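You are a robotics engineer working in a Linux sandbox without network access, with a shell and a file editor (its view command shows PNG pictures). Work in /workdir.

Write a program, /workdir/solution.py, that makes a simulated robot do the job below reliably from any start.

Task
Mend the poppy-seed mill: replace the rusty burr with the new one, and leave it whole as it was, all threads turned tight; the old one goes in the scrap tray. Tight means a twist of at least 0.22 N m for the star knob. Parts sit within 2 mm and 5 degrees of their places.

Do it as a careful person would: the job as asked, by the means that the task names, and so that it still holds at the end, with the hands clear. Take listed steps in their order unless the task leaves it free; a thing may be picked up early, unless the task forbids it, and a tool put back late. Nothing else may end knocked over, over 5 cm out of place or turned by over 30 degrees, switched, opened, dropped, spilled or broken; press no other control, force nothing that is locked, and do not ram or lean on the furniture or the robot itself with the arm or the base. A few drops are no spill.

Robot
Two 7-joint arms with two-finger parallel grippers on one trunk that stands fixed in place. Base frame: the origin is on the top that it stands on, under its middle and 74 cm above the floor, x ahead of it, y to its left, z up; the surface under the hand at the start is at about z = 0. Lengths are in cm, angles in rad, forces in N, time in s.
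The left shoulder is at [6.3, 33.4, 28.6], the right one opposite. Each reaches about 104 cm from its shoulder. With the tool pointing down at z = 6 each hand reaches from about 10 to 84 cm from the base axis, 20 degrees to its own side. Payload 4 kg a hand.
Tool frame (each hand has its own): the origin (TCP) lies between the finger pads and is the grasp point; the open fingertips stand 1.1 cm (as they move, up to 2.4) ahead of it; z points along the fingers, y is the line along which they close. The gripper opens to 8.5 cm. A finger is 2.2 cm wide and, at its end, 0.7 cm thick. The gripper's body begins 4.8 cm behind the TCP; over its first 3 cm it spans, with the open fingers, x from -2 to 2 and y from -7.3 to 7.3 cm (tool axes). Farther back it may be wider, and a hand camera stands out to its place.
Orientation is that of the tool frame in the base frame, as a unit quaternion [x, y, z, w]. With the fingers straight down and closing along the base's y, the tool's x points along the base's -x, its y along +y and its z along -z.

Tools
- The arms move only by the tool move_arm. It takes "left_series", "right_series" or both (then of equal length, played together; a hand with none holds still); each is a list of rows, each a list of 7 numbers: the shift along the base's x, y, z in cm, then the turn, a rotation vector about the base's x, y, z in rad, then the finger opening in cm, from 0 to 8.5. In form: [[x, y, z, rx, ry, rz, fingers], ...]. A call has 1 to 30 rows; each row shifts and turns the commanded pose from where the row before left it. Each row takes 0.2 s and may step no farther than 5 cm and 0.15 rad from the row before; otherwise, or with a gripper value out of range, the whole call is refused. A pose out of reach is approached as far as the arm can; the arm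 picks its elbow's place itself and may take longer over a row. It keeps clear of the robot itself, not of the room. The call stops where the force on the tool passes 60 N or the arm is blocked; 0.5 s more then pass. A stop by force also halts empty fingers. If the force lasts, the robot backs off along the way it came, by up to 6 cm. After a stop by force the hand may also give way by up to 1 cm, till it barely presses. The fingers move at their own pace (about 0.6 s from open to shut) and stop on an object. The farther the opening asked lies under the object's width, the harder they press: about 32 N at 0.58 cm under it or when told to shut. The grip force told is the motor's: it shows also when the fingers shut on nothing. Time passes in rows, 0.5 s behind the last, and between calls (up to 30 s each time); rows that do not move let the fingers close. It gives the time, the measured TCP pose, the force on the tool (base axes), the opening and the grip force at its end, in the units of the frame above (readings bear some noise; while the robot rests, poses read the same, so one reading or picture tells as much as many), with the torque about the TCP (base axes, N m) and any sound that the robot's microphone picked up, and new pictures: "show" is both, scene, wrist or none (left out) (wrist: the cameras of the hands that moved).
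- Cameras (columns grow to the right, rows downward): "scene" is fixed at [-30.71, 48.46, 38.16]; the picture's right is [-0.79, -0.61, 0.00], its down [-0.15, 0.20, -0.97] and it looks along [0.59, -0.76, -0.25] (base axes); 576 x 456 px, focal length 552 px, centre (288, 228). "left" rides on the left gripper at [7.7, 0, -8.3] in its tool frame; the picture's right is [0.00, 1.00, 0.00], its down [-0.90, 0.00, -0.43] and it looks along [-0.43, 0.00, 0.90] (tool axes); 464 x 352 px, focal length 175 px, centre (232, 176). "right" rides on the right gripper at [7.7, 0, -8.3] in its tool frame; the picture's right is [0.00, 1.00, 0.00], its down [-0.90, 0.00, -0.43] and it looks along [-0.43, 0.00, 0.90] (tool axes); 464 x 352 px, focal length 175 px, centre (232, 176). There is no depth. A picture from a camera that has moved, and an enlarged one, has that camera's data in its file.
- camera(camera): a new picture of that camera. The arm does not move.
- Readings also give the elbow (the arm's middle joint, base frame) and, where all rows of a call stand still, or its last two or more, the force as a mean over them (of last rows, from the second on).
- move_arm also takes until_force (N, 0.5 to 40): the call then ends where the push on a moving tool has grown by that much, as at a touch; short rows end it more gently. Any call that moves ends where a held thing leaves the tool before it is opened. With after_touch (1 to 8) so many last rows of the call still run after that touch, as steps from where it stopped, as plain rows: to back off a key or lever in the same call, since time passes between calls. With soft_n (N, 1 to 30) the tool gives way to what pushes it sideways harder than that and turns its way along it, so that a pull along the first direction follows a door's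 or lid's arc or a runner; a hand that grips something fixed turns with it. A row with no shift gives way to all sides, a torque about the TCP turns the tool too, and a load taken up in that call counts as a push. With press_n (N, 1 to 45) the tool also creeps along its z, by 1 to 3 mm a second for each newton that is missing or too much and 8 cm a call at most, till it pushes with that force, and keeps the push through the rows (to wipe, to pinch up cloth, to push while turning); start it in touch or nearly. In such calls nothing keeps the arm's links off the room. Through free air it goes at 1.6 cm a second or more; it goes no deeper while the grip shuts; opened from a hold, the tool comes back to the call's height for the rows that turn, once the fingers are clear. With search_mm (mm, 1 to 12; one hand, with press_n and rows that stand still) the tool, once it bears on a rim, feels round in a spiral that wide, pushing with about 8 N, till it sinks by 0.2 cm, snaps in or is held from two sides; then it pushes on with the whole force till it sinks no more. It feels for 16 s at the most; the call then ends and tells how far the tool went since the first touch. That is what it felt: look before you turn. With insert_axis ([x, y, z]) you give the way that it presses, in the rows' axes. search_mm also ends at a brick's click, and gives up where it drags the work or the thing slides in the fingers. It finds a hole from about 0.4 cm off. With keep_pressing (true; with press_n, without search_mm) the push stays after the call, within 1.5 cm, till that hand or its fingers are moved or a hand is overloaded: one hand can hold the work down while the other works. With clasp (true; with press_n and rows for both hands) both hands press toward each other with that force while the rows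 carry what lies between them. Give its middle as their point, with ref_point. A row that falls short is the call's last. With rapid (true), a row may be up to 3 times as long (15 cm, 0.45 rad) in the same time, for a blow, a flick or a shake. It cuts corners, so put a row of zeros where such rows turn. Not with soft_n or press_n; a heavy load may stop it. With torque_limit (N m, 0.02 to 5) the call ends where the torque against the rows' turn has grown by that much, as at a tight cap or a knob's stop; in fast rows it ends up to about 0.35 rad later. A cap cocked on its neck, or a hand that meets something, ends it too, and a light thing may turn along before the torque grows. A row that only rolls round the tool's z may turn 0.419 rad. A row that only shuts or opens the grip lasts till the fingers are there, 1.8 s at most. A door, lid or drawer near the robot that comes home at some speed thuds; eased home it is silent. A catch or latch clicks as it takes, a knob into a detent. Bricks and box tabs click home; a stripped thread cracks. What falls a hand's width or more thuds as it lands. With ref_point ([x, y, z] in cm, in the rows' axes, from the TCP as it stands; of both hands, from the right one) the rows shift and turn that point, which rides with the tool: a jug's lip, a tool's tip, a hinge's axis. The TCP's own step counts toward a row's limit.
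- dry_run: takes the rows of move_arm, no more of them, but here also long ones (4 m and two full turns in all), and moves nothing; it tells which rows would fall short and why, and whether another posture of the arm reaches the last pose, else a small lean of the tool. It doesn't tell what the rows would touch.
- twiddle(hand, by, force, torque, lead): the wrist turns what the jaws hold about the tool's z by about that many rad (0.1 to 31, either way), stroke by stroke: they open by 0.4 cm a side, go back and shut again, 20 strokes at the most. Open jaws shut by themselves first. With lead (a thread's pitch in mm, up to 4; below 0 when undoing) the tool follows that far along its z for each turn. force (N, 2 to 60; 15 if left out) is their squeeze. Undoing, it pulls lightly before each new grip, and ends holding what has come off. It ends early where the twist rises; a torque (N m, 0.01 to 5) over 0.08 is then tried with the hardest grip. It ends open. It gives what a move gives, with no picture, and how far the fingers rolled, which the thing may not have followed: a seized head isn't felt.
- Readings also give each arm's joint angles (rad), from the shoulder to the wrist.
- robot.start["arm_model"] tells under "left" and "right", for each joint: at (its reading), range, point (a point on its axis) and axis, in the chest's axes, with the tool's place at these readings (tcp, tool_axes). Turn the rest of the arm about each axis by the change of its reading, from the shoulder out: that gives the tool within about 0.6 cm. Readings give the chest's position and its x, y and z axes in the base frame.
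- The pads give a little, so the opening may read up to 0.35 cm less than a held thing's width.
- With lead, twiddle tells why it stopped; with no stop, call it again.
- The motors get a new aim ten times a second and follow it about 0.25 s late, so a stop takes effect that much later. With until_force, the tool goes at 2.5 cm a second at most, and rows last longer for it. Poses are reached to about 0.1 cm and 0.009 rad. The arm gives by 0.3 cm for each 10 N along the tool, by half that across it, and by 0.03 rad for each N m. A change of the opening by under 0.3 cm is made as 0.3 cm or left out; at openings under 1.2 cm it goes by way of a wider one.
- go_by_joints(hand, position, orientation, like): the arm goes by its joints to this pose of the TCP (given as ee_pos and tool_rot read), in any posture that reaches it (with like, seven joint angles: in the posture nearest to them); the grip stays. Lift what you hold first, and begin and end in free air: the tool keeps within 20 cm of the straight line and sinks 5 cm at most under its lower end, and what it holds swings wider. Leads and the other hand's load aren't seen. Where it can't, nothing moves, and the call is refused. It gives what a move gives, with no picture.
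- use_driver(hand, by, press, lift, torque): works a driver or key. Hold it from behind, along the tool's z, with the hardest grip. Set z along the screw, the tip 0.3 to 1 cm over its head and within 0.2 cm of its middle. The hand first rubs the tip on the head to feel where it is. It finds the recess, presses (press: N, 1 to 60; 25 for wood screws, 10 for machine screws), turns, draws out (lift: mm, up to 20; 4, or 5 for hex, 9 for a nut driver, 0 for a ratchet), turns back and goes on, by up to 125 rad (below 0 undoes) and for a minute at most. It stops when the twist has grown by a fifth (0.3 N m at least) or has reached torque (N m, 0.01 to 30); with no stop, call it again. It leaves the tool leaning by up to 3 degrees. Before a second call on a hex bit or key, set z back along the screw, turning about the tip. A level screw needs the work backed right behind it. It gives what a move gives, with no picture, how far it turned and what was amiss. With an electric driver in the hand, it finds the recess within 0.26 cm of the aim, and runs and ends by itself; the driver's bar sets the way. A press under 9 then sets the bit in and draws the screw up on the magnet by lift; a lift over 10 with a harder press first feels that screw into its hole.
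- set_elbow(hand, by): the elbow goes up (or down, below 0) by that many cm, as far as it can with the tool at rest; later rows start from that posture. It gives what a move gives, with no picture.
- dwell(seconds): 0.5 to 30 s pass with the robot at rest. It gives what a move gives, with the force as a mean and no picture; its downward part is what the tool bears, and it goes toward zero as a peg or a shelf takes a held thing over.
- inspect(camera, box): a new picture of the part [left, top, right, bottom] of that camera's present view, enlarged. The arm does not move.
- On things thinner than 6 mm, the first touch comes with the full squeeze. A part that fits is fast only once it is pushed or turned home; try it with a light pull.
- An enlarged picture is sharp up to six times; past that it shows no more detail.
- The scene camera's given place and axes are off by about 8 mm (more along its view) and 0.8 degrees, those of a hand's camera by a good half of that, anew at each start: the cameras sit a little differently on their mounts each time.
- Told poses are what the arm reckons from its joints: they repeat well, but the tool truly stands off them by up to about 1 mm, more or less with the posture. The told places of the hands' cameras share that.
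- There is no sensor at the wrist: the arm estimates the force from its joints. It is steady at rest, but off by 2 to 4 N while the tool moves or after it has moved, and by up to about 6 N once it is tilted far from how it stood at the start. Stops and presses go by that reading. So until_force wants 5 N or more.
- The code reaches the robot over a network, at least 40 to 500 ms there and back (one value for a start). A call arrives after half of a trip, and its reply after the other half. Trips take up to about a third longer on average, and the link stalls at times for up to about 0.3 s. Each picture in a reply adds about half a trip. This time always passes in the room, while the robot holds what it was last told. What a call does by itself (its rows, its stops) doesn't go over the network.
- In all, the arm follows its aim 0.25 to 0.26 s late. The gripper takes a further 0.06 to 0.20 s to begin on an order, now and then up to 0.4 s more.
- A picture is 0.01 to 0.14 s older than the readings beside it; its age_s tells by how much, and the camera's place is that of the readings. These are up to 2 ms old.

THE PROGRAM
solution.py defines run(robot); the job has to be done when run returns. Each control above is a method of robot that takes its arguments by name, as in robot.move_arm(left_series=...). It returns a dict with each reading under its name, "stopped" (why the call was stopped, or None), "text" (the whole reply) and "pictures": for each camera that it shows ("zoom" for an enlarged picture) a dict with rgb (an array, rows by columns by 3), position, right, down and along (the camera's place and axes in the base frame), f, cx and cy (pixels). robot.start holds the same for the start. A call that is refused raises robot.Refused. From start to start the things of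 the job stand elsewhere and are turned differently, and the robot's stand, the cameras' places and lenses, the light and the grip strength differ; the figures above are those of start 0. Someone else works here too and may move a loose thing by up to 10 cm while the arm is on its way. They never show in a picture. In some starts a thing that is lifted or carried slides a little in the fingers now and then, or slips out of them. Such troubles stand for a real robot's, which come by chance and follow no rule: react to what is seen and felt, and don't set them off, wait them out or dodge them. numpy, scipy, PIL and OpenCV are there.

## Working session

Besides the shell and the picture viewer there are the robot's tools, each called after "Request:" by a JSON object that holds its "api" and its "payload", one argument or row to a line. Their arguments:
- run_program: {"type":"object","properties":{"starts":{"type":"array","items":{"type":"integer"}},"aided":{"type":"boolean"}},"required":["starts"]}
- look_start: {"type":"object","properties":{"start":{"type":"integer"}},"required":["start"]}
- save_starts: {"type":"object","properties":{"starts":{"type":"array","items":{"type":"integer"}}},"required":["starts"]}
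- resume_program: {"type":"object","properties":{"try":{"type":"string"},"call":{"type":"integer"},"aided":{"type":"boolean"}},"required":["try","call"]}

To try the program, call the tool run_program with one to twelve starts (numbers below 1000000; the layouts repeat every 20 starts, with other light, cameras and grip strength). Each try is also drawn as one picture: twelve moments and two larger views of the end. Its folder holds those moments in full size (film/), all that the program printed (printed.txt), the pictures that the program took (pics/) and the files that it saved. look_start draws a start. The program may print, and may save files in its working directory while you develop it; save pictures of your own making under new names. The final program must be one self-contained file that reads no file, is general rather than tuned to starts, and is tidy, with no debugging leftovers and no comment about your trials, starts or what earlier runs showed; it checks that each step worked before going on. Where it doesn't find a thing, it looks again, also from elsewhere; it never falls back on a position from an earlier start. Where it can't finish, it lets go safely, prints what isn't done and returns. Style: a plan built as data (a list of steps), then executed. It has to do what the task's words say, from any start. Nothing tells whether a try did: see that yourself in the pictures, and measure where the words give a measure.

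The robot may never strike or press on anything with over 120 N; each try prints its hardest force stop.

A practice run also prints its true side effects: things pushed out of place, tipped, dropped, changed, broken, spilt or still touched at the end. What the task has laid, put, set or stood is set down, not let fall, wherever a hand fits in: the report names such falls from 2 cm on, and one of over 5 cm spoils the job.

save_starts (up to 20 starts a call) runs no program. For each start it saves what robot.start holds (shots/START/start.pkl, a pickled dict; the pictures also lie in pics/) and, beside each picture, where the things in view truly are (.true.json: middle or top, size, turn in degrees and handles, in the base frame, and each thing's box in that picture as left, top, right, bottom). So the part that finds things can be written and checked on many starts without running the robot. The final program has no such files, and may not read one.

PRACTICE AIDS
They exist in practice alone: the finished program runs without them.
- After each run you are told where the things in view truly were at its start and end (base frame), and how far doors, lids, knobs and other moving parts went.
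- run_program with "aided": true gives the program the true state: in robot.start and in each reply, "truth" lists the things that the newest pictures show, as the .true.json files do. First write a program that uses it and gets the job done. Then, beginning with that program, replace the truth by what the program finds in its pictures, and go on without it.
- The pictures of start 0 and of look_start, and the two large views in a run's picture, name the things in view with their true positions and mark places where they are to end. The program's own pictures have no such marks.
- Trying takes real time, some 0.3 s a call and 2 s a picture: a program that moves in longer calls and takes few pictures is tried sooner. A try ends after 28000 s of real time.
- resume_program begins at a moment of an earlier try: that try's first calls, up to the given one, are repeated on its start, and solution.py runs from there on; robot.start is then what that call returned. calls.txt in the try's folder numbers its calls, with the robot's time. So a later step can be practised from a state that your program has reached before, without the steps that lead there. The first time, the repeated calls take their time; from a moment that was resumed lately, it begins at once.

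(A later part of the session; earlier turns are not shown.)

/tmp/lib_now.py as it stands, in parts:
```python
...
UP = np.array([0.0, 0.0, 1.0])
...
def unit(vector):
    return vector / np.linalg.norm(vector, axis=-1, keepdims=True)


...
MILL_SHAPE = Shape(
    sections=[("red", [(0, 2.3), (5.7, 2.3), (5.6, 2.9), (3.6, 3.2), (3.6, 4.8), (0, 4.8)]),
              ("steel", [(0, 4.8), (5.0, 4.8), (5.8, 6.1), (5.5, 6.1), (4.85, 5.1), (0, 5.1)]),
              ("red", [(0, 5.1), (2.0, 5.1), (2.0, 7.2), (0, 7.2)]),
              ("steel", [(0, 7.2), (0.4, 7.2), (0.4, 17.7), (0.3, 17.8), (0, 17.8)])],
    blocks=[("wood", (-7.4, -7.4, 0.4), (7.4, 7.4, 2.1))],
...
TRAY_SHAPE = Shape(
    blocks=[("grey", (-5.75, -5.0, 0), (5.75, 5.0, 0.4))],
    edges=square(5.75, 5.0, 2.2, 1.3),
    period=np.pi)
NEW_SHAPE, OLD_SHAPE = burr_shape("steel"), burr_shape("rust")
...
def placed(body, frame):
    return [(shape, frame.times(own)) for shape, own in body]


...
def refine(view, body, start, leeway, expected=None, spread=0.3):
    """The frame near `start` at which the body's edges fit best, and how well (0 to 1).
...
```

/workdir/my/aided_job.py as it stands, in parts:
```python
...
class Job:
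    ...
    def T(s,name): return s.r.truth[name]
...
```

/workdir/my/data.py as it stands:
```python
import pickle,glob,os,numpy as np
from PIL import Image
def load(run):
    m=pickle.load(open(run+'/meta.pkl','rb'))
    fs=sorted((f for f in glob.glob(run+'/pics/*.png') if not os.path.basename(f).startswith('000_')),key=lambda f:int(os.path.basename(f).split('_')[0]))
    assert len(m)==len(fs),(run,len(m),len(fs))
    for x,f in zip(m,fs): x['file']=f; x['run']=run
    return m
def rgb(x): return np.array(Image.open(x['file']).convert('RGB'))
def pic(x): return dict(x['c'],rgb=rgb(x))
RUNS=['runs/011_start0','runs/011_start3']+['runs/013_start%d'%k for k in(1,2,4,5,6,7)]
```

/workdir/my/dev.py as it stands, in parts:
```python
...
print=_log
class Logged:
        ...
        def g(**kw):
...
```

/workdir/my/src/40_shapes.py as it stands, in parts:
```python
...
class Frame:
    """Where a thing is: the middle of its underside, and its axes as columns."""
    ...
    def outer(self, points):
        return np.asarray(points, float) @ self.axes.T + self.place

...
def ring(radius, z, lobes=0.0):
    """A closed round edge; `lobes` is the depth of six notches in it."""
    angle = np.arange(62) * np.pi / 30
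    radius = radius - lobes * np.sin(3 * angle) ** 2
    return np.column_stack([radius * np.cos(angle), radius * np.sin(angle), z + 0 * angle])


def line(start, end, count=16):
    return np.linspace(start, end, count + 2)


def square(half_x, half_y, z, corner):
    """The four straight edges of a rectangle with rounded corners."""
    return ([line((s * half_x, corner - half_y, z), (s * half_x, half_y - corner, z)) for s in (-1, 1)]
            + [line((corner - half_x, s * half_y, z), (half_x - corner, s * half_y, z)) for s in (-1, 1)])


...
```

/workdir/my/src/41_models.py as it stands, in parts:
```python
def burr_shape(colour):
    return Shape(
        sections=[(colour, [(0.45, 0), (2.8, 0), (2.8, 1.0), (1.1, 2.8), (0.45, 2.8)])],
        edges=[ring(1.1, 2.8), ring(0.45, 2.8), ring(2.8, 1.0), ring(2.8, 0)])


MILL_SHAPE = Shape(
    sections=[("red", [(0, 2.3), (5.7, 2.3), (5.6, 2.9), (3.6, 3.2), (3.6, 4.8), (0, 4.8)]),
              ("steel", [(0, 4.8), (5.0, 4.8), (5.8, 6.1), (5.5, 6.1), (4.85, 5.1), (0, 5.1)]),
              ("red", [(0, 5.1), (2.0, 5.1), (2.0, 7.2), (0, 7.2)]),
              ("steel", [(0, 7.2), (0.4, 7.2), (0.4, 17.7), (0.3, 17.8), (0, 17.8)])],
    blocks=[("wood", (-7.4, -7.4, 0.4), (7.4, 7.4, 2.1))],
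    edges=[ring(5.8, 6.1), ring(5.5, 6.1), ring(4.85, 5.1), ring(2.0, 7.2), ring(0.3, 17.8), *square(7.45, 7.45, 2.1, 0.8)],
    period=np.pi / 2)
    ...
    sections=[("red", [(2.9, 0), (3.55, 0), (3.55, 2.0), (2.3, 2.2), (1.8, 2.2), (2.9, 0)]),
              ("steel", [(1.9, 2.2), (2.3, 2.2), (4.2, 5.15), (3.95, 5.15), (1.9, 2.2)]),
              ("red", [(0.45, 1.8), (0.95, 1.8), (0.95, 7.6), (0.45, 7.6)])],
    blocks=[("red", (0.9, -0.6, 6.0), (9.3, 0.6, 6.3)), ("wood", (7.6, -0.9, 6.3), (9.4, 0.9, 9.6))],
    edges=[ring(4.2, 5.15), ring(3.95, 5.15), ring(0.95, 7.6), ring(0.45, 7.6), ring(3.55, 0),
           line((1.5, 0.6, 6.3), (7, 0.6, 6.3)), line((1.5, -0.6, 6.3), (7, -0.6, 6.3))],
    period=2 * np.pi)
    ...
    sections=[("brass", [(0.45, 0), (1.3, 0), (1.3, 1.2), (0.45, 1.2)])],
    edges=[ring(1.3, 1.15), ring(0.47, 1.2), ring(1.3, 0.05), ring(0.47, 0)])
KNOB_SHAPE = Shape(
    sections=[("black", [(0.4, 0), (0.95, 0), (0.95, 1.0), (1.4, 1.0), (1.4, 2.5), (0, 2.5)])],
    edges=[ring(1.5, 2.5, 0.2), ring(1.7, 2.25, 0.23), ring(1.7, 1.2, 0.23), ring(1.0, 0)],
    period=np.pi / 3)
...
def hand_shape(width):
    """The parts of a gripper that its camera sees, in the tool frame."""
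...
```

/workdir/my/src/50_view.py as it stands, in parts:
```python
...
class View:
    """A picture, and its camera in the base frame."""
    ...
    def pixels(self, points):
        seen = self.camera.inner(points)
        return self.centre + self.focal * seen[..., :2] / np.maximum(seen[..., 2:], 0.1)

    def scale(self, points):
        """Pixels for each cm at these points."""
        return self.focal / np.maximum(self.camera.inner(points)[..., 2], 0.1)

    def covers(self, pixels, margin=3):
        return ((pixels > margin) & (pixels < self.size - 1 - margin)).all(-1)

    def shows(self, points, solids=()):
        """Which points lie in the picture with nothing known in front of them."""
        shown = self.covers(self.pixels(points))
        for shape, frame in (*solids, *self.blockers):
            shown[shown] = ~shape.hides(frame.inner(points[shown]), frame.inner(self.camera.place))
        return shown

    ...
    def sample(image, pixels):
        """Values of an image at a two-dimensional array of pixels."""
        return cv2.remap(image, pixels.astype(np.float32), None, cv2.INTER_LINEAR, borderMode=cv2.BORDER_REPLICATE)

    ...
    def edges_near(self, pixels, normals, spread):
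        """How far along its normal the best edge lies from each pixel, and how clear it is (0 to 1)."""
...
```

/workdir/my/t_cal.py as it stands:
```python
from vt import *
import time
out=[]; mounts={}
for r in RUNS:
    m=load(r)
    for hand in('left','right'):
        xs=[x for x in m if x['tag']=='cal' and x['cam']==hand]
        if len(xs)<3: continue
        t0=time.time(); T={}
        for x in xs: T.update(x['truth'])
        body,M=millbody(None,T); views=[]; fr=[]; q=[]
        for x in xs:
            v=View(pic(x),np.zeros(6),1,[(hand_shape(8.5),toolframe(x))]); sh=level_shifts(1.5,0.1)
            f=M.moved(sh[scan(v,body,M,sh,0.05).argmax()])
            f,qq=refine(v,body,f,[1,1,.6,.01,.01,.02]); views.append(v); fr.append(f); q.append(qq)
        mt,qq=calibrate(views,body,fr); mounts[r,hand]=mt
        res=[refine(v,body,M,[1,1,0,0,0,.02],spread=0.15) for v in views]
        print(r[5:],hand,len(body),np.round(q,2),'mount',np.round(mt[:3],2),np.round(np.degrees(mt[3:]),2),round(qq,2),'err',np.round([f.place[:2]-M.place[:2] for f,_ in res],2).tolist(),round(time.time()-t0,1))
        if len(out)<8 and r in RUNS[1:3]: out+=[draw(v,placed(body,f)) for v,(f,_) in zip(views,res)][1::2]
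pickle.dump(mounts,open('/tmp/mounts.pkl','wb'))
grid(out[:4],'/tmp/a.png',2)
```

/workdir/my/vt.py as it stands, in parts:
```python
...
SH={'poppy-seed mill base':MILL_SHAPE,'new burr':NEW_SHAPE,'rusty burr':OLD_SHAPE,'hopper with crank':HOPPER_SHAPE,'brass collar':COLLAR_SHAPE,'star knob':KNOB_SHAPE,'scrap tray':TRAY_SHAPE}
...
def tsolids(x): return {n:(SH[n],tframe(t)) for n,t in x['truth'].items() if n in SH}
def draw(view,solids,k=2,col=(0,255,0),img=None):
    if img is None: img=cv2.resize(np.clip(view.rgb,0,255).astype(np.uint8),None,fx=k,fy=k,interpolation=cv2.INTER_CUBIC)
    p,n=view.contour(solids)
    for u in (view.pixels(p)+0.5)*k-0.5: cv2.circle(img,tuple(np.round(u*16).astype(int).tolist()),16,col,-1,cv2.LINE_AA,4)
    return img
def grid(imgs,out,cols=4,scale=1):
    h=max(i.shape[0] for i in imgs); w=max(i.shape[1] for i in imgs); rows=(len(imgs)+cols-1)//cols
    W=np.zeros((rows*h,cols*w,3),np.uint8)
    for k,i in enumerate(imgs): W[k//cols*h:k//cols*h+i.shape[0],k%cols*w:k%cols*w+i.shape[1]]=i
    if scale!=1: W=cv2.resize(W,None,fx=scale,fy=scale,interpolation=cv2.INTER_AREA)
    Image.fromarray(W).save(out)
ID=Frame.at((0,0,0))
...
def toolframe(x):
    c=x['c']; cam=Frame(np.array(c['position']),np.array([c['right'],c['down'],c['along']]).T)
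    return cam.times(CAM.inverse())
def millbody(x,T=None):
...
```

View /tmp/a.png

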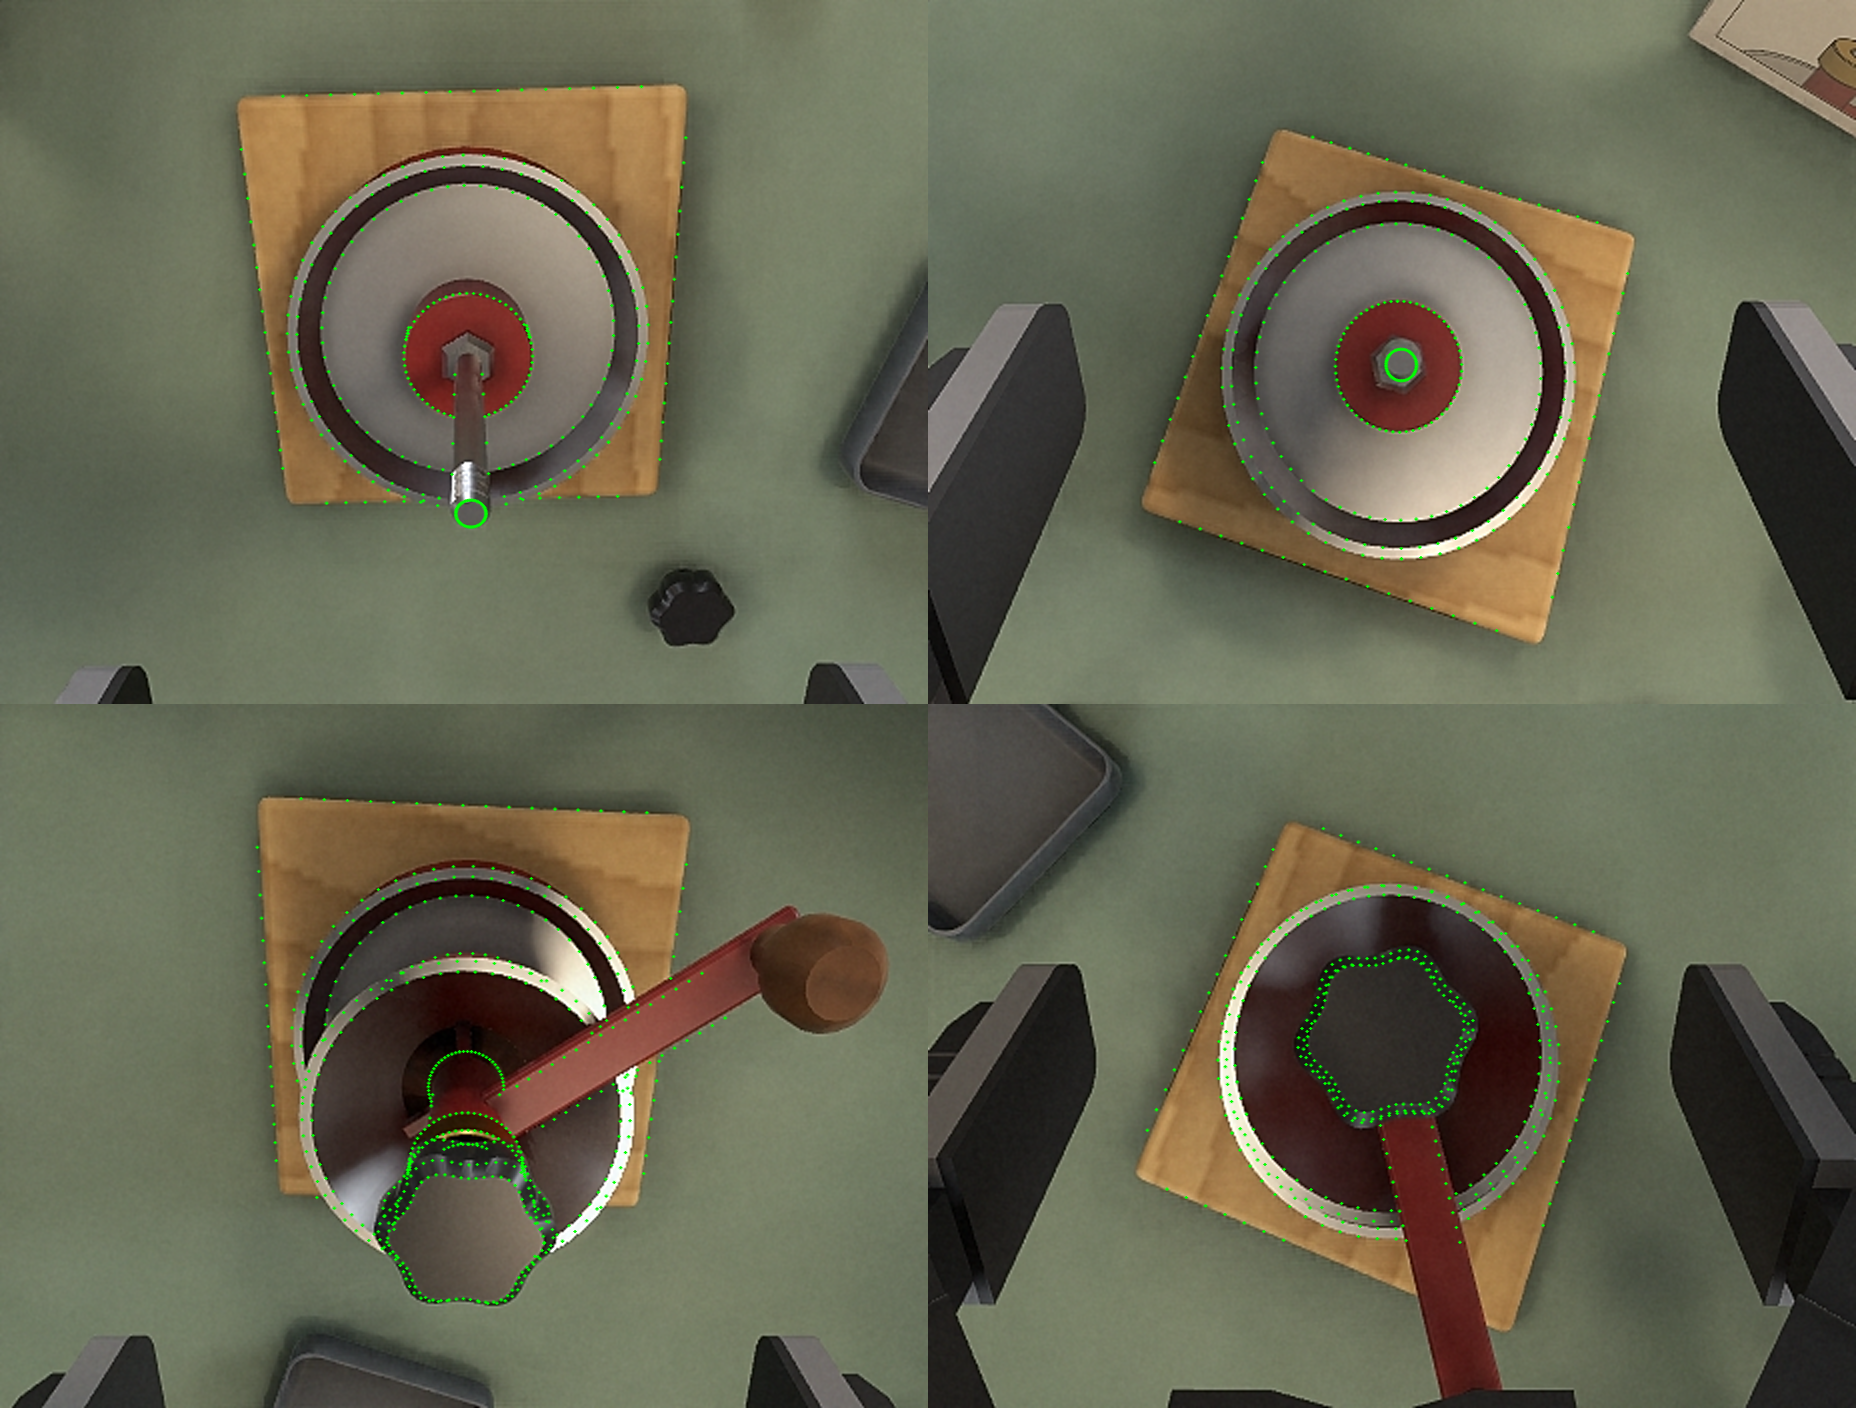

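```bash
cd /workdir/my; cat > t_model.py <<'E'
from vt import *
import collections
mounts=pickle.load(open('/tmp/mounts.pkl','rb'))
acc=collections.defaultdict(list); errs=collections.defaultdict(list)
def collect(v,solids,key):
    for sh,fr in solids:
        nm=[n for n,s in SH.items() if s is sh][0][:6]
        for i,e in enumerate(sh.edges):
            p=e[1:-1]; w=unit(e[2:]-e[:-2]); P=fr.outer(p); ok=v.shows(P,solids)
            if ok.sum()<4: continue
            p,w,P=p[ok],w[ok],P[ok]; px=v.pixels(P); al=v.pixels(P+0.01*w@fr.axes.T)-px; n=unit(al[:,::-1]*(1,-1)+1e-9); sc=v.scale(P)
            off,cl=v.edges_near(px,n,max(1.5,0.09*np.median(sc)))
            out=np.cross(w,UP); out*=np.sign((out*p).sum(1))[:,None]
            jr=((v.pixels(P+0.01*out@fr.axes.T)-px)*n).sum(1)/0.01; jz=((v.pixels(P+0.01*fr.axes[:,2])-px)*n).sum(1)/0.01
            k=(nm,i if len(e)==62 else 'line%d'%(0 if sh is not TRAY_SHAPE else (i-[len(x)==62 for x in sh.edges].count(True))//2)); acc[k].append(np.column_stack([jr/sc,jz/sc,off/sc,cl,np.hypot(*p[:,:2].T) if len(e)==62 else abs((out*p).sum(1)),p[:,2]]))
for r in RUNS:
    for x in load(r):
        if (r,x['cam']) not in mounts or x['tag'] in('survey','lost') or 'wide' in x['tag'] : continue
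        tag=x['tag'].split(' ')[0]; w=5.6 if 'burr' in x['tag'] else 3.4 if 'knob' in x['tag'] else 2.6 if 'collar' in x['tag'] else 1.9
        if tag not in('cal','hover','open','put','fitted','done'): continue
        v=View(pic(x),mounts[r,x['cam']],1,[(hand_shape(8.5 if tag=='cal' else w+(2.1 if tag in('hover','open') else 1.2 if w==5.6 and tag=='put' else 2)),toolframe(x))])
        body,M=millbody(x); todo=[]
        if body and v.covers(v.pixels(M.outer([0,0,9]))): todo.append(('mill',body,M))
        for n,(sh,f) in tsolids(x).items():
            if sh is not MILL_SHAPE and f.place[2]<1 and x['truth'][n]['tilt']<3 and v.covers(v.pixels(f.outer(sh.middle*UP)),40): todo.append((n,[(sh,ID)],Frame(f.place*(1,1,0)+UP*(0.4 if sh is OLD_SHAPE else 0),f.axes)))
        for n,b,f in todo:
            try: g,q=refine(v,b,f,[.3,.3,0.0,0,0,.02],spread=0.12)
            except Trouble: continue
            errs[n].append([*(g.place-f.place)[:2],q])
            if q>0.3: collect(v,placed(b,g),n)
for n,e in errs.items(): e=np.array(e); print(n,len(e),'rms',np.round(np.sqrt((e[:,:2]**2).mean(0)),3),'max',np.abs(e[:,:2]).max().round(2),'q',np.percentile(e[:,2],[0,10,50]).round(2))
for k in sorted(acc,key=str):
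    a=np.concatenate(acc[k]); w=a[:,3].copy()
    for it in range(12):
        A=a[:,:2]*np.sqrt(w)[:,None]; s=np.linalg.solve(A.T@A+1e-3*w.sum()*np.eye(2)*[0,1],A.T@(a[:,2]*np.sqrt(w))); res=a[:,2]-a[:,:2]@s; w=a[:,3]/(1+(res/0.025)**2)
    r_only=np.sum(w*a[:,0]*a[:,2])/np.sum(w*a[:,0]**2)
    print(k,len(a),'r',a[:,4].max().round(2),'z',a[0,5].round(2),'dr,dz',s.round(3),'dr only',r_only.round(3),'mad',np.median(abs(res)).round(3),'clear',a[:,3].mean().round(2))
E
python3 t_model.py
```

```text
mill 90 rms [0.055 0.061] max 0.18 q [0.51 0.58 0.64]
new burr 23 rms [0.098 0.075] max 0.19 q [0.13 0.45 0.62]
scrap tray 16 rms [0.142 0.11 ] max 0.38 q [0.49 0.57 0.68]
star knob 23 rms [0.083 0.08 ] max 0.18 q [0.46 0.63 0.67]
brass collar 18 rms [0.074 0.082] max 0.14 q [0.77 0.78 0.84]
hopper with crank 9 rms [0.057 0.073] max 0.16 q [0.68 0.68 0.7 ]
rusty burr 6 rms [0.019 0.053] max 0.07 q [0.68 0.68 0.72]
('brass ', 0) 2448 r 1.3 z 1.15 dr,dz [-0.001 -0.034] dr only -0.0 mad 0.026 clear 0.96
('brass ', 1) 1405 r 0.47 z 1.2 dr,dz [-0.021 -0.047] dr only -0.019 mad 0.026 clear 0.99
('brass ', 2) 1878 r 1.3 z 0.05 dr,dz [-0.008  0.043] dr only -0.018 mad 0.02 clear 0.94
('brass ', 3) 252 r 0.47 z 0.0 dr,dz [ 0.047 -0.069] dr only 0.017 mad 0.024 clear 0.96
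('hopper', 'line0') 2319 r 0.6 z 6.3 dr,dz [ 0.029 -0.227] dr only 0.02 mad 0.042 clear 0.88
('hopper', 0) 3780 r 4.2 z 5.15 dr,dz [0.088 0.002] dr only 0.089 mad 0.02 clear 0.84
('hopper', 1) 3744 r 3.95 z 5.15 dr,dz [ 0.018 -0.003] dr only 0.017 mad 0.016 clear 0.95
('hopper', 2) 1309 r 0.95 z 7.6 dr,dz [ 0.027 -0.027] dr only 0.028 mad 0.025 clear 0.95
('hopper', 3) 1137 r 0.45 z 7.6 dr,dz [ 0.012 -0.025] dr only 0.011 mad 0.025 clear 0.97
('hopper', 4) 844 r 3.55 z 0.0 dr,dz [0.021 0.126] dr only 0.002 mad 0.053 clear 0.84
('new bu', 0) 1420 r 1.1 z 2.8 dr,dz [ 0.1   -0.025] dr only 0.099 mad 0.021 clear 0.87
('new bu', 1) 1195 r 0.45 z 2.8 dr,dz [-0.017 -0.031] dr only -0.016 mad 0.027 clear 0.99
('new bu', 2) 1366 r 2.8 z 1.0 dr,dz [-0.007  0.077] dr only -0.003 mad 0.033 clear 0.8
('new bu', 3) 450 r 2.8 z 0.0 dr,dz [-0.02 -0.08] dr only 0.016 mad 0.056 clear 0.83
('poppy-', 'line0') 3935 r 7.45 z 2.1 dr,dz [ 0.01  -0.266] dr only -0.029 mad 0.029 clear 0.97
('poppy-', 0) 3629 r 5.8 z 6.1 dr,dz [-0.01  -0.078] dr only -0.019 mad 0.02 clear 0.96
('poppy-', 1) 3386 r 5.5 z 6.1 dr,dz [-0.046 -0.063] dr only -0.052 mad 0.025 clear 0.96
('poppy-', 2) 2964 r 4.85 z 5.1 dr,dz [ 0.047 -0.102] dr only 0.04 mad 0.019 clear 0.98
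('poppy-', 3) 226 r 2.0 z 7.2 dr,dz [-0.001  0.052] dr only 0.003 mad 0.009 clear 0.98
('poppy-', 4) 2940 r 0.3 z 17.8 dr,dz [0.006 0.018] dr only 0.007 mad 0.02 clear 0.94
('rusty ', 0) 2893 r 1.1 z 2.8 dr,dz [0.087 0.05 ] dr only 0.086 mad 0.035 clear 0.78
('rusty ', 1) 704 r 0.45 z 2.8 dr,dz [-0.003 -0.026] dr only -0.003 mad 0.011 clear 0.99
('rusty ', 2) 1443 r 2.8 z 1.0 dr,dz [-0.004  0.047] dr only 0.003 mad 0.012 clear 0.97
('rusty ', 3) 77 r 2.8 z 0.0 dr,dz [-0.013  0.122] dr only -0.026 mad 0.008 clear 0.97
('scrap ', 'line0') 247 r 5.75 z 2.2 dr,dz [-0.007 -0.001] dr only -0.007 mad 0.023 clear 0.84
('scrap ', 'line1') 290 r 5.0 z 2.2 dr,dz [-0.006 -0.013] dr only -0.005 mad 0.03 clear 0.83
('star k', 0) 3650 r 1.5 z 2.5 dr,dz [-0.001  0.013] dr only -0.001 mad 0.015 clear 0.9
('star k', 1) 3480 r 1.7 z 2.25 dr,dz [ 0.077 -0.085] dr only 0.067 mad 0.023 clear 0.92
('star k', 2) 2402 r 1.7 z 1.2 dr,dz [-0.    -0.061] dr only 0.01 mad 0.043 clear 0.92
('star k', 3) 608 r 1.0 z 0.0 dr,dz [0.025 0.075] dr only -0.011 mad 0.039 clear 0.93
```

```bash
cd /workdir/my; python3 - <<'E'
s=open('src/41_models.py').read()
s=s.replace("ring(5.8, 6.1), ring(5.5, 6.1), ring(4.85, 5.1)","ring(5.8, 6.0), ring(5.45, 6.0), ring(4.9, 5.0)").replace("square(7.45, 7.45, 2.1, 0.8)","square(7.47, 7.47, 1.8, 0.8)")
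s=s.replace("[(0, 4.8), (5.0, 4.8), (5.8, 6.1), (5.5, 6.1), (4.85, 5.1), (0, 5.1)]","[(0, 4.7), (5.0, 4.7), (5.8, 6.0), (5.45, 6.0), (4.9, 5.0), (0, 5.0)]").replace("[(0, 5.1), (2.0, 5.1)","[(0, 5.0), (2.0, 5.0)").replace("(3.6, 4.8), (0, 4.8)","(3.6, 4.7), (0, 4.7)")
s=s.replace("(7.4, 7.4, 2.1)","(7.4, 7.4, 1.8)")
s=s.replace("ring(4.2, 5.15), ring(3.95, 5.15), ring(0.95, 7.6), ring(0.45, 7.6), ring(3.55, 0)","ring(4.3, 5.15), ring(3.97, 5.15), ring(0.98, 7.55), ring(0.46, 7.55), ring(3.57, 0.1)").replace("(4.2, 5.15), (3.95, 5.15)","(4.3, 5.15), (3.97, 5.15)")
s=s.replace("line((1.5, 0.6, 6.3), (7, 0.6, 6.3)), line((1.5, -0.6, 6.3), (7, -0.6, 6.3))","line((1.5, 0.64, 6.05), (7, 0.64, 6.05)), line((1.5, -0.64, 6.05), (7, -0.64, 6.05))").replace("(0.9, -0.6, 6.0), (9.3, 0.6, 6.3)","(0.9, -0.62, 5.7), (9.3, 0.62, 6.05)").replace("-0.9, 6.3)","-0.9, 6.05)")
s=s.replace("(1.1, 2.8)","(1.2, 2.8)").replace("ring(0.45, 2.8), ring(2.8, 1.0)","ring(0.44, 2.8), ring(2.8, 1.05)")
s=s.replace("ring(1.3, 1.15), ring(0.47, 1.2), ring(1.3, 0.05), ring(0.47, 0)","ring(1.3, 1.12), ring(0.45, 1.16), ring(1.3, 0.08), ring(0.45, 0.04)")
s=s.replace("ring(1.7, 2.25, 0.23), ring(1.7, 1.2, 0.23)","ring(1.77, 2.2, 0.23), ring(1.77, 1.2, 0.23)")
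open('src/41_models.py','w').write(s)
E
python3 t_cal.py | cut -c1-200; python3 t_model.py; python3 - <<'E'
from vt import *
mounts=pickle.load(open('/tmp/mounts.pkl','rb')); out=[]
m=load(RUNS[6])
for tag,n,w in(('over table star knob','star knob',3.4),('put star knob','star knob',5.4),('over table brass collar','brass collar',2.6),('at tip hopper with crank','hopper with crank',1.9),('at tip star knob','star knob',3.4),('lifted new burr','new burr',5.6)):
    x=[x for x in m if x['tag']==tag][0]
    v=View(pic(x),mounts[RUNS[6],x['cam']],1,[(hand_shape(w),toolframe(x))]); sh,f=tsolids(x)[n]
    g,q=refine(v,[(sh,ID)],f,[.3,.3,.3,0.01,0.01,.03],spread=0.12); print(tag,(g.place-f.place).round(2),round(q,2))
    out.append(draw(v,[(sh,g)]))
grid(out,'/tmp/a.png',3,0.7)
E
```

```text
011_start0 left 5 [0.75 0.8  0.81 0.73] mount [ 0.54 -0.04  0.3 ] [-0.36  0.08  0.04] 0.74 err [[-0.0, 0.08], [0.03, 0.06], [0.01, 0.06], [-0.0, 0.08]] 3.2
011_start3 left 1 [0.9  0.91 0.95 0.9 ] mount [-0.16 -0.16  0.5 ] [-0.02  0.19  0.16] 0.88 err [[0.01, 0.02], [0.0, 0.01], [0.03, 0.02], [-0.02, 0.01]] 1.4
011_start3 right 5 [0.78 0.83 0.8  0.8 ] mount [ 0.15  0.29 -0.71] [ 0.39 -0.11 -0.1 ] 0.78 err [[-0.06, -0.09], [-0.03, -0.08], [-0.07, -0.08], [-0.03, -0.11]] 2.9
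013_start1 left 5 [0.79 0.8  0.84 0.77] mount [-0.15  0.2   0.62] [-0.09  0.3   0.37] 0.77 err [[-0.11, -0.07], [-0.09, -0.07], [-0.09, -0.06], [-0.11, -0.09]] 3.0
013_start2 left 5 [0.69 0.74 0.76 0.73] mount [-0.52 -0.08 -0.43] [-0.1  -0.5  -0.62] 0.68 err [[-0.08, 0.0], [-0.13, 0.01], [-0.1, -0.02], [-0.04, 0.03]] 3.2
013_start4 left 5 [0.75 0.79 0.81 0.74] mount [-0.11  0.13 -0.84] [ 0.11 -0.56 -0.36] 0.74 err [[-0.04, -0.06], [-0.04, -0.08], [-0.03, -0.08], [-0.06, -0.05]] 2.9
013_start5 left 5 [0.74 0.74 0.78 0.72] mount [ 0.36 -0.09 -0.18] [ 0.16 -0.11 -0.35] 0.72 err [[-0.0, -0.02], [0.02, -0.03], [0.02, -0.04], [-0.01, -0.01]] 3.0
013_start6 left 5 [0.77 0.79 0.84 0.81] mount [ 0.24  0.26 -0.28] [-0.35 -0.02 -0.12] 0.76 err [[-0.04, -0.01], [-0.06, -0.04], [-0.03, -0.02], [-0.06, 0.02]] 2.9
013_start7 left 5 [0.73 0.76 0.79 0.76] mount [-0.24  0.25  0.29] [ 0.33 -0.05  0.33] 0.73 err [[-0.06, -0.08], [-0.05, -0.09], [-0.02, -0.07], [-0.09, -0.1]] 2.9
013_start7 right 2 [0.87 0.89 0.9  0.93] mount [ 0.25 -0.1  -0.44] [-0.34 -0.3  -0.37] 0.87 err [[-0.02, -0.08], [-0.02, -0.08], [-0.04, -0.06], [-0.01, -0.09]] 1.8
mill 90 rms [0.053 0.064] max 0.13 q [0.69 0.73 0.78]
new burr 23 rms [0.072 0.072] max 0.16 q [0.13 0.56 0.74]
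scrap tray 16 rms [0.143 0.116] max 0.4 q [0.49 0.57 0.66]
star knob 23 rms [0.065 0.061] max 0.14 q [0.43 0.63 0.71]
brass collar 18 rms [0.062 0.075] max 0.15 q [0.82 0.82 0.86]
hopper with crank 9 rms [0.043 0.067] max 0.14 q [0.82 0.84 0.87]
rusty burr 6 rms [0.019 0.051] max 0.07 q [0.84 0.86 0.89]
('brass ', 0) 2451 r 1.3 z 1.12 dr,dz [ 0.002 -0.015] dr only 0.002 mad 0.025 clear 0.96
('brass ', 1) 1393 r 0.45 z 1.16 dr,dz [-0.003 -0.014] dr only -0.002 mad 0.026 clear 0.99
('brass ', 2) 1871 r 1.3 z 0.08 dr,dz [-0.008  0.009] dr only -0.01 mad 0.018 clear 0.94
('brass ', 3) 258 r 0.45 z 0.04 dr,dz [ 0.048 -0.068] dr only 0.019 mad 0.02 clear 0.96
('hopper', 'line0') 2315 r 0.64 z 6.05 dr,dz [ 0.022 -0.177] dr only 0.011 mad 0.03 clear 0.96
('hopper', 0) 3810 r 4.3 z 5.15 dr,dz [ 0.    -0.004] dr only -0.0 mad 0.015 clear 0.84
('hopper', 1) 3743 r 3.97 z 5.15 dr,dz [ 0.004 -0.002] dr only 0.003 mad 0.011 clear 0.95
('hopper', 2) 1317 r 0.98 z 7.55 dr,dz [ 0.009 -0.022] dr only 0.008 mad 0.03 clear 0.96
('hopper', 3) 1144 r 0.46 z 7.55 dr,dz [ 0.011 -0.034] dr only 0.009 mad 0.026 clear 0.97
('hopper', 4) 599 r 3.57 z 0.1 dr,dz [0.024 0.136] dr only 0.003 mad 0.039 clear 0.89
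('new bu', 0) 1424 r 1.2 z 2.8 dr,dz [ 0.002 -0.001] dr only 0.002 mad 0.014 clear 0.89
('new bu', 1) 1202 r 0.44 z 2.8 dr,dz [-0.005 -0.011] dr only -0.005 mad 0.026 clear 1.0
('new bu', 2) 1366 r 2.8 z 1.05 dr,dz [-0.011  0.053] dr only -0.008 mad 0.026 clear 0.8
('new bu', 3) 449 r 2.8 z 0.0 dr,dz [-0.014 -0.05 ] dr only 0.009 mad 0.052 clear 0.83
('poppy-', 'line0') 3880 r 7.47 z 1.8 dr,dz [ 0.003 -0.069] dr only -0.009 mad 0.015 clear 0.97
('poppy-', 0) 3516 r 5.8 z 6.0 dr,dz [-0.007 -0.038] dr only -0.011 mad 0.01 clear 0.96
('poppy-', 1) 3114 r 5.45 z 6.0 dr,dz [ 0.007 -0.012] dr only 0.006 mad 0.013 clear 0.98
('poppy-', 2) 2904 r 4.9 z 5.0 dr,dz [-0.    -0.057] dr only -0.005 mad 0.011 clear 0.99
('poppy-', 3) 226 r 2.0 z 7.2 dr,dz [-0.007 -0.014] dr only -0.008 mad 0.009 clear 0.98
('poppy-', 4) 2940 r 0.3 z 17.8 dr,dz [0.003 0.049] dr only 0.004 mad 0.019 clear 0.95
('rusty ', 0) 3036 r 1.2 z 2.8 dr,dz [-0.003  0.029] dr only -0.003 mad 0.021 clear 0.79
('rusty ', 1) 707 r 0.44 z 2.8 dr,dz [ 0.006 -0.041] dr only 0.006 mad 0.011 clear 0.99
('rusty ', 2) 1433 r 2.8 z 1.05 dr,dz [-0.009  0.036] dr only -0.003 mad 0.008 clear 0.97
('rusty ', 3) 76 r 2.8 z 0.0 dr,dz [-0.017  0.08 ] dr only -0.026 mad 0.009 clear 0.97
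('scrap ', 'line0') 244 r 5.75 z 2.2 dr,dz [-0.005  0.003] dr only -0.004 mad 0.023 clear 0.85
('scrap ', 'line1') 289 r 5.0 z 2.2 dr,dz [-0.003 -0.007] dr only -0.003 mad 0.029 clear 0.84
('star k', 0) 3645 r 1.5 z 2.5 dr,dz [-0.001  0.016] dr only -0.001 mad 0.016 clear 0.9
('star k', 1) 3618 r 1.77 z 2.2 dr,dz [ 0.017 -0.029] dr only 0.014 mad 0.018 clear 0.94
('star k', 2) 2569 r 1.77 z 1.2 dr,dz [0.015 0.077] dr only 0.004 mad 0.047 clear 0.93
('star k', 3) 587 r 1.0 z 0.0 dr,dz [0.022 0.064] dr only -0.009 mad 0.038 clear 0.93
over table star knob [ 0.01  0.04 -0.01] 0.84
put star knob [-0.03  0.07 -0.05] 0.78
over table brass collar [-0.    0.06 -0.02] 0.94
at tip hopper with crank [-0.04 -0.07 -0.07] 0.9
at tip star knob [ 0.03 -0.03 -0.02] 0.85
lifted new burr [ 0.03  0.07 -0.05] 0.89
```

View /tmp/a.png

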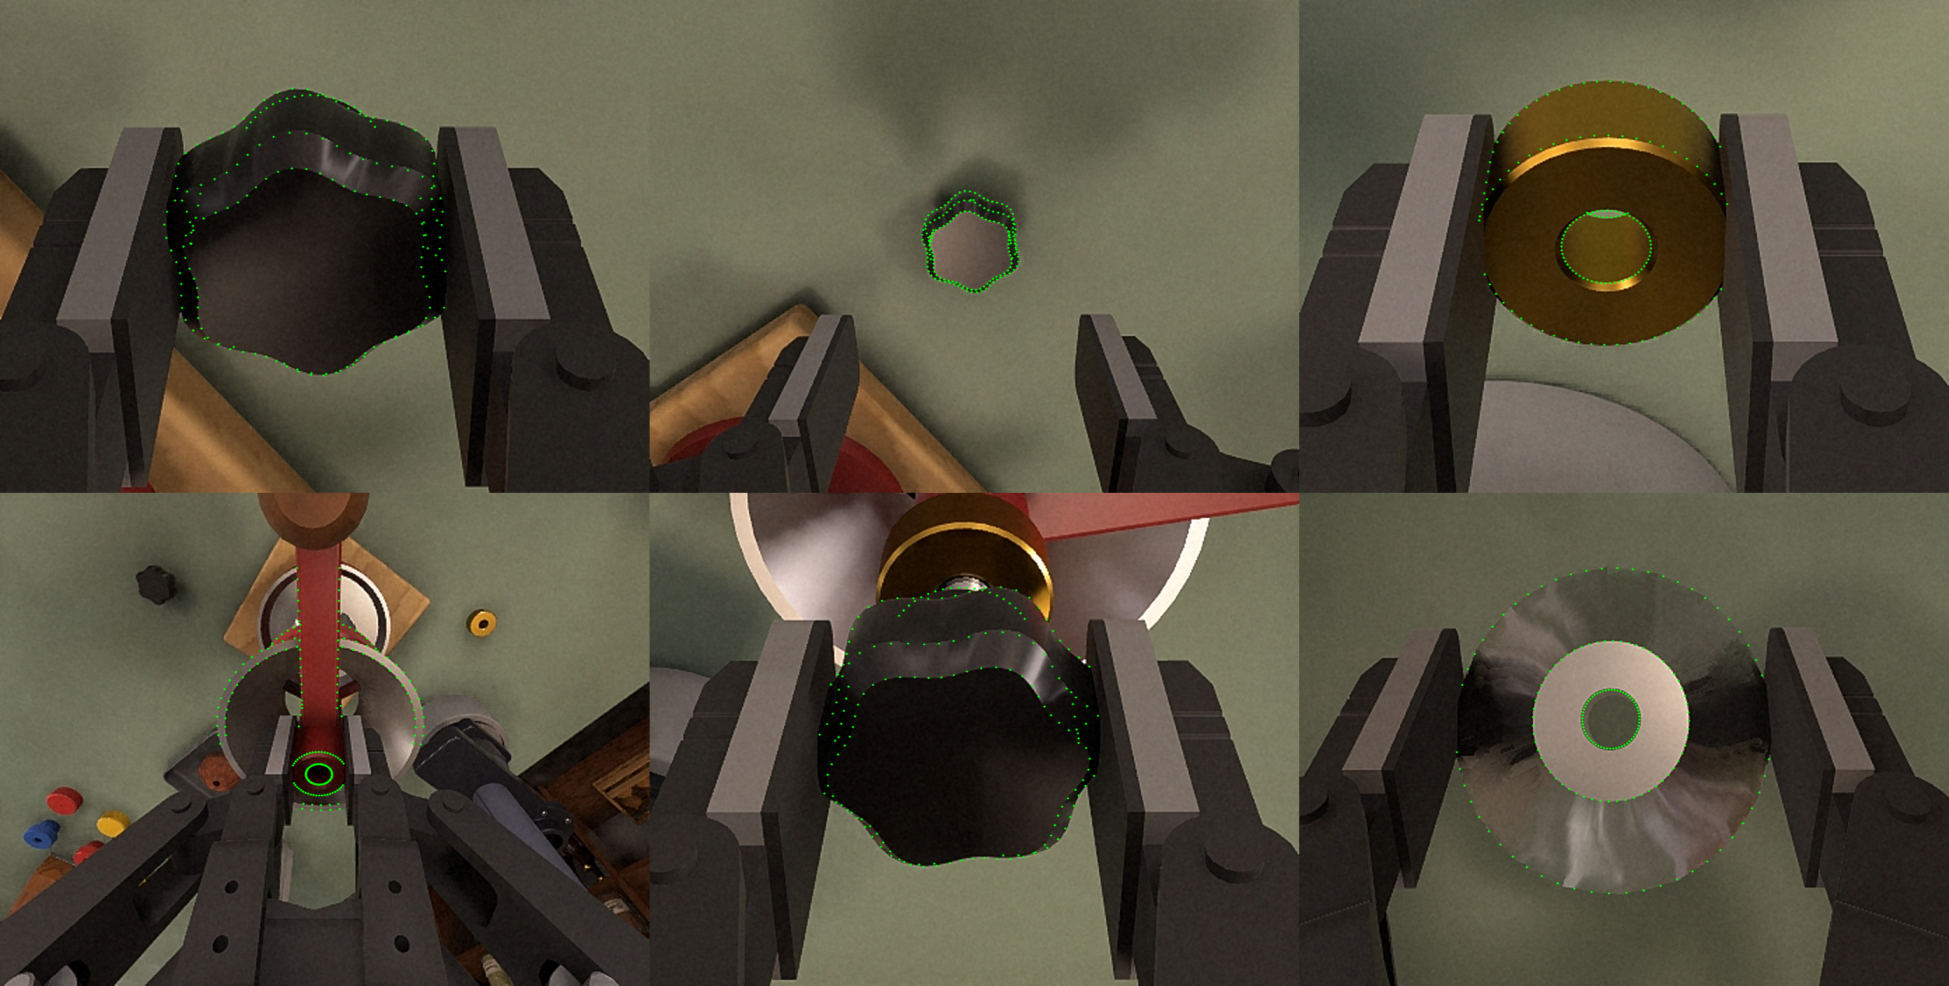

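```bash
cd /workdir/my; python3 - <<'E'
s=open('src/41_models.py').read()
s=s.replace("ring(5.8, 6.0), ring(5.45, 6.0), ring(4.9, 5.0)","ring(5.79, 5.97), ring(5.46, 5.97), ring(4.9, 4.93)").replace("square(7.47, 7.47, 1.8, 0.8)","square(7.47, 7.47, 1.7, 0.8)")
s=s.replace("0.64, 6.05","0.66, 5.85").replace("(0.9, -0.62, 5.7), (9.3, 0.62, 6.05)","(0.9, -0.64, 5.5), (9.3, 0.64, 5.9)").replace("-0.9, 6.05)","-0.9, 5.9)")
s=s.replace("ring(1.3, 1.12), ring(0.45, 1.16), ring(1.3, 0.08), ring(0.45, 0.04)","ring(1.3, 1.1), ring(1.2, 1.2), ring(0.52, 1.2), ring(0.44, 1.12), ring(1.3, 0.1)")
s=s.replace("ring(0.98, 7.55), ring(0.46, 7.55), ring(3.57, 0.1)","ring(1.0, 7.5), ring(0.47, 7.55), ring(3.58, 0.2)")
s=s.replace("ring(1.77, 2.2, 0.23), ring(1.77, 1.2, 0.23), ring(1.0, 0)","ring(1.79, 2.18, 0.23), ring(1.79, 1.25, 0.23), ring(1.0, 0.05)").replace("ring(2.8, 1.05)","ring(2.79, 1.1)")
open('src/41_models.py','w').write(s)
E
python3 t_cal.py >/dev/null; python3 t_model.py | grep -E "brass|hopper|star|rms"; cat > t_col.py <<'E'
from vt import *
import collections
mounts=pickle.load(open('/tmp/mounts.pkl','rb')); acc=collections.defaultdict(list)
def table_colour(rgb):
    px=rgb.reshape(-1,3).astype(float)+1; g=np.log(px[:,1])-np.log(px[:,[0,2]]).mean(1); w=np.log(px[:,0]/px[:,2])/2
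    ok=(g>0.04)&(abs(w)<0.3)&(px[:,1]>60)
    return np.median(px[ok],0),ok.mean()
for r in RUNS:
    m=load(r); tint={}
    for x in m:
        if x['cam'] not in tint and x['cam']!='scene':
            c,share=table_colour(rgb(x)); tint[x['cam']]=c; print(r[5:],x['cam'],c,round(share,2),end=' | ')
        if (r,x['cam']) not in mounts or x['tag'].split(' ')[0] not in('cal','hover','put','fitted','survey','lifted'): continue
        v=View(pic(x),mounts[r,x['cam']],1,[(hand_shape(8.5 if x['tag'] in('cal','survey') else 6 if 'burr' in x['tag'] else 3.5),toolframe(x))]); so=[s for n,s in tsolids(x).items() if x['truth'][n]['tilt']<4]
        def add(k,P):
            if len(P)==0: return
            c=np.log((v.sample(v.smooth,v.pixels(P)[None])[0]+3)/(tint[x['cam']]+3)); acc[k].append(np.column_stack([c[:,1]-c[:,[0,2]].mean(1),(c[:,0]-c[:,2])/2,c.mean(1)]))
        for sh,f in so:
            P=f.outer(sh.skin); ok=v.shows(P,so)
            for c in set(sh.colours): add([n for n,s in SH.items() if s is sh][0][:6]+' '+c,P[ok&(sh.colours==c)][:60])
            if f.place[2]<0.5:
                P=f.outer(ring(sh.reach+1.5 if sh is not MILL_SHAPE else 12,0)); add('table',P[v.shows(P,so)])
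print()
import matplotlib
E
sed -i '$d' t_col.py; cat >> t_col.py <<'E'
ims=[]
for k in sorted(acc):
    a=np.concatenate(acc[k]); print(k,len(a),*[np.percentile(a[:,i],[5,25,50,75,95]).round(2) for i in range(3)])
    H=np.histogram2d(a[:,0],a[:,1],bins=(150,200),range=((-1.0,0.5),(-0.5,1.5)))[0][::-1]; im=cv2.applyColorMap((255*np.log1p(H)/np.log1p(H.max())).astype(np.uint8),cv2.COLORMAP_INFERNO)[...,::-1].copy()
    im=cv2.resize(im,None,fx=2,fy=2,interpolation=0); cv2.line(im,(0,100),(400,100),(80,80,80)); cv2.line(im,(100,0),(100,300),(80,80,80)); cv2.putText(im,k,(150,20),0,0.6,(255,255,255)); ims.append(im)
grid(ims,'/tmp/a.png',4)
E
python3 t_col.py
```

```text
mill 90 rms [0.052 0.063] max 0.13 q [0.69 0.73 0.79]
new burr 22 rms [0.059 0.064] max 0.14 q [0.13 0.56 0.75]
scrap tray 16 rms [0.1   0.137] max 0.28 q [0.49 0.53 0.64]
star knob 23 rms [0.063 0.064] max 0.15 q [0.42 0.63 0.71]
brass collar 18 rms [0.065 0.071] max 0.16 q [0.72 0.75 0.82]
hopper with crank 9 rms [0.039 0.065] max 0.13 q [0.82 0.85 0.88]
rusty burr 6 rms [0.017 0.047] max 0.07 q [0.83 0.85 0.89]
('brass ', 0) 2365 r 1.3 z 1.1 dr,dz [ 0.001 -0.017] dr only 0.001 mad 0.026 clear 0.96
('brass ', 1) 2280 r 1.2 z 1.2 dr,dz [0.036 0.016] dr only 0.037 mad 0.031 clear 0.96
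('brass ', 2) 1424 r 0.52 z 1.2 dr,dz [-0.054 -0.038] dr only -0.05 mad 0.032 clear 0.99
('brass ', 3) 1388 r 0.44 z 1.12 dr,dz [0.006 0.001] dr only 0.006 mad 0.025 clear 0.99
('brass ', 4) 1871 r 1.3 z 0.1 dr,dz [-0.009 -0.03 ] dr only -0.002 mad 0.017 clear 0.93
('hopper', 'line0') 2312 r 0.66 z 5.85 dr,dz [ 0.01  -0.039] dr only 0.008 mad 0.023 clear 0.97
('hopper', 0) 3791 r 4.3 z 5.15 dr,dz [-0.001 -0.012] dr only -0.003 mad 0.014 clear 0.84
('hopper', 1) 3717 r 3.97 z 5.15 dr,dz [ 0.002 -0.01 ] dr only 0.001 mad 0.011 clear 0.96
('hopper', 2) 1280 r 1.0 z 7.5 dr,dz [-0.002 -0.012] dr only -0.003 mad 0.027 clear 0.97
('hopper', 3) 1158 r 0.47 z 7.55 dr,dz [ 0.003 -0.054] dr only 0.001 mad 0.025 clear 0.98
('hopper', 4) 579 r 3.58 z 0.2 dr,dz [0.017 0.096] dr only 0.002 mad 0.04 clear 0.89
('star k', 0) 3639 r 1.5 z 2.5 dr,dz [-0.003  0.015] dr only -0.002 mad 0.015 clear 0.9
('star k', 1) 3623 r 1.79 z 2.18 dr,dz [-0.002 -0.013] dr only -0.004 mad 0.017 clear 0.94
('star k', 2) 2620 r 1.79 z 1.25 dr,dz [0.019 0.09 ] dr only 0.007 mad 0.045 clear 0.93
('star k', 3) 378 r 1.0 z 0.05 dr,dz [0.033 0.049] dr only 0.007 mad 0.03 clear 0.94
011_start0 left [138. 145. 125.] 0.46 | 011_start0 right [111. 120. 103.] 0.4 | 011_start3 left [135. 144. 118.] 0.46 | 011_start3 right [136. 144. 116.] 0.38 | 013_start1 left [143. 139. 112.] 0.48 | 013_start1 right [158. 166. 140.] 0.4 | 013_start2 left [211. 208. 164.] 0.44 | 013_start2 right [120. 125. 102.] 0.34 | 013_start4 left [132. 143. 116.] 0.44 | 013_start4 right [129. 132. 105.] 0.39 | 013_start5 left [159. 159. 130.] 0.45 | 013_start5 right [164. 165. 133.] 0.38 | 013_start6 left [136. 136. 109.] 0.41 | 013_start6 right [129. 131. 105.] 0.35 | 013_start7 left [131. 136. 114.] 0.45 | 013_start7 right [141. 154. 131.] 0.38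 | 
brass  brass 7920 [-0.38 -0.15  0.01  0.12  0.31] [0.01 0.18 0.39 0.58 0.8 ] [-1.77 -1.29 -0.98 -0.65 -0.23]
hopper red 7453 [-0.61 -0.49 -0.39 -0.26 -0.12] [0.03 0.22 0.36 0.45 0.57] [-1.98 -1.37 -0.99 -0.62 -0.08]
hopper steel 7895 [-0.42 -0.26 -0.16 -0.11 -0.08] [-0.05 -0.    0.05  0.19  0.44] [-1.75 -1.17 -0.64 -0.1   0.38]
hopper wood 3799 [-0.4  -0.14 -0.1  -0.06  0.  ] [0.01 0.2  0.34 0.41 0.48] [-1.34 -1.02 -0.72 -0.38 -0.08]
new bu steel 5560 [-0.12 -0.05 -0.02  0.    0.02] [-0.05 -0.02 -0.    0.01  0.04] [-0.89 -0.64 -0.47 -0.3  -0.05]
poppy- red 915 [-0.55 -0.34 -0.21 -0.14 -0.11] [0.03 0.12 0.27 0.46 0.63] [-1.59 -1.04 -0.68 -0.27  0.16]
poppy- steel 5355 [-0.41 -0.18 -0.13 -0.11 -0.09] [-0.05  0.01  0.04  0.11  0.34] [-1.57 -0.86 -0.33  0.05  0.45]
poppy- wood 9187 [-0.09 -0.04 -0.03 -0.02 -0.01] [0.15 0.24 0.29 0.32 0.35] [-0.66 -0.37 -0.23 -0.1   0.07]
rusty  rust 7882 [-0.49 -0.36 -0.25 -0.21 -0.14] [0.08 0.29 0.39 0.45 0.57] [-2.75 -1.88 -1.46 -0.92 -0.21]
scrap  grey 7982 [-0.13 -0.12 -0.1  -0.03  0.  ] [-0.08 -0.04 -0.03 -0.01  0.02] [-1.2  -0.81 -0.63 -0.47 -0.27]
star k black 8109 [-0.15 -0.13 -0.11 -0.06  0.  ] [-0.08 -0.03 -0.    0.03  0.1 ] [-1.77 -1.39 -1.15 -0.87 -0.31]
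table 22750 [-0.01  0.    0.01  0.01  0.02] [-0.03 -0.01  0.    0.01  0.02] [-0.51 -0.29 -0.19 -0.08  0.05]
```

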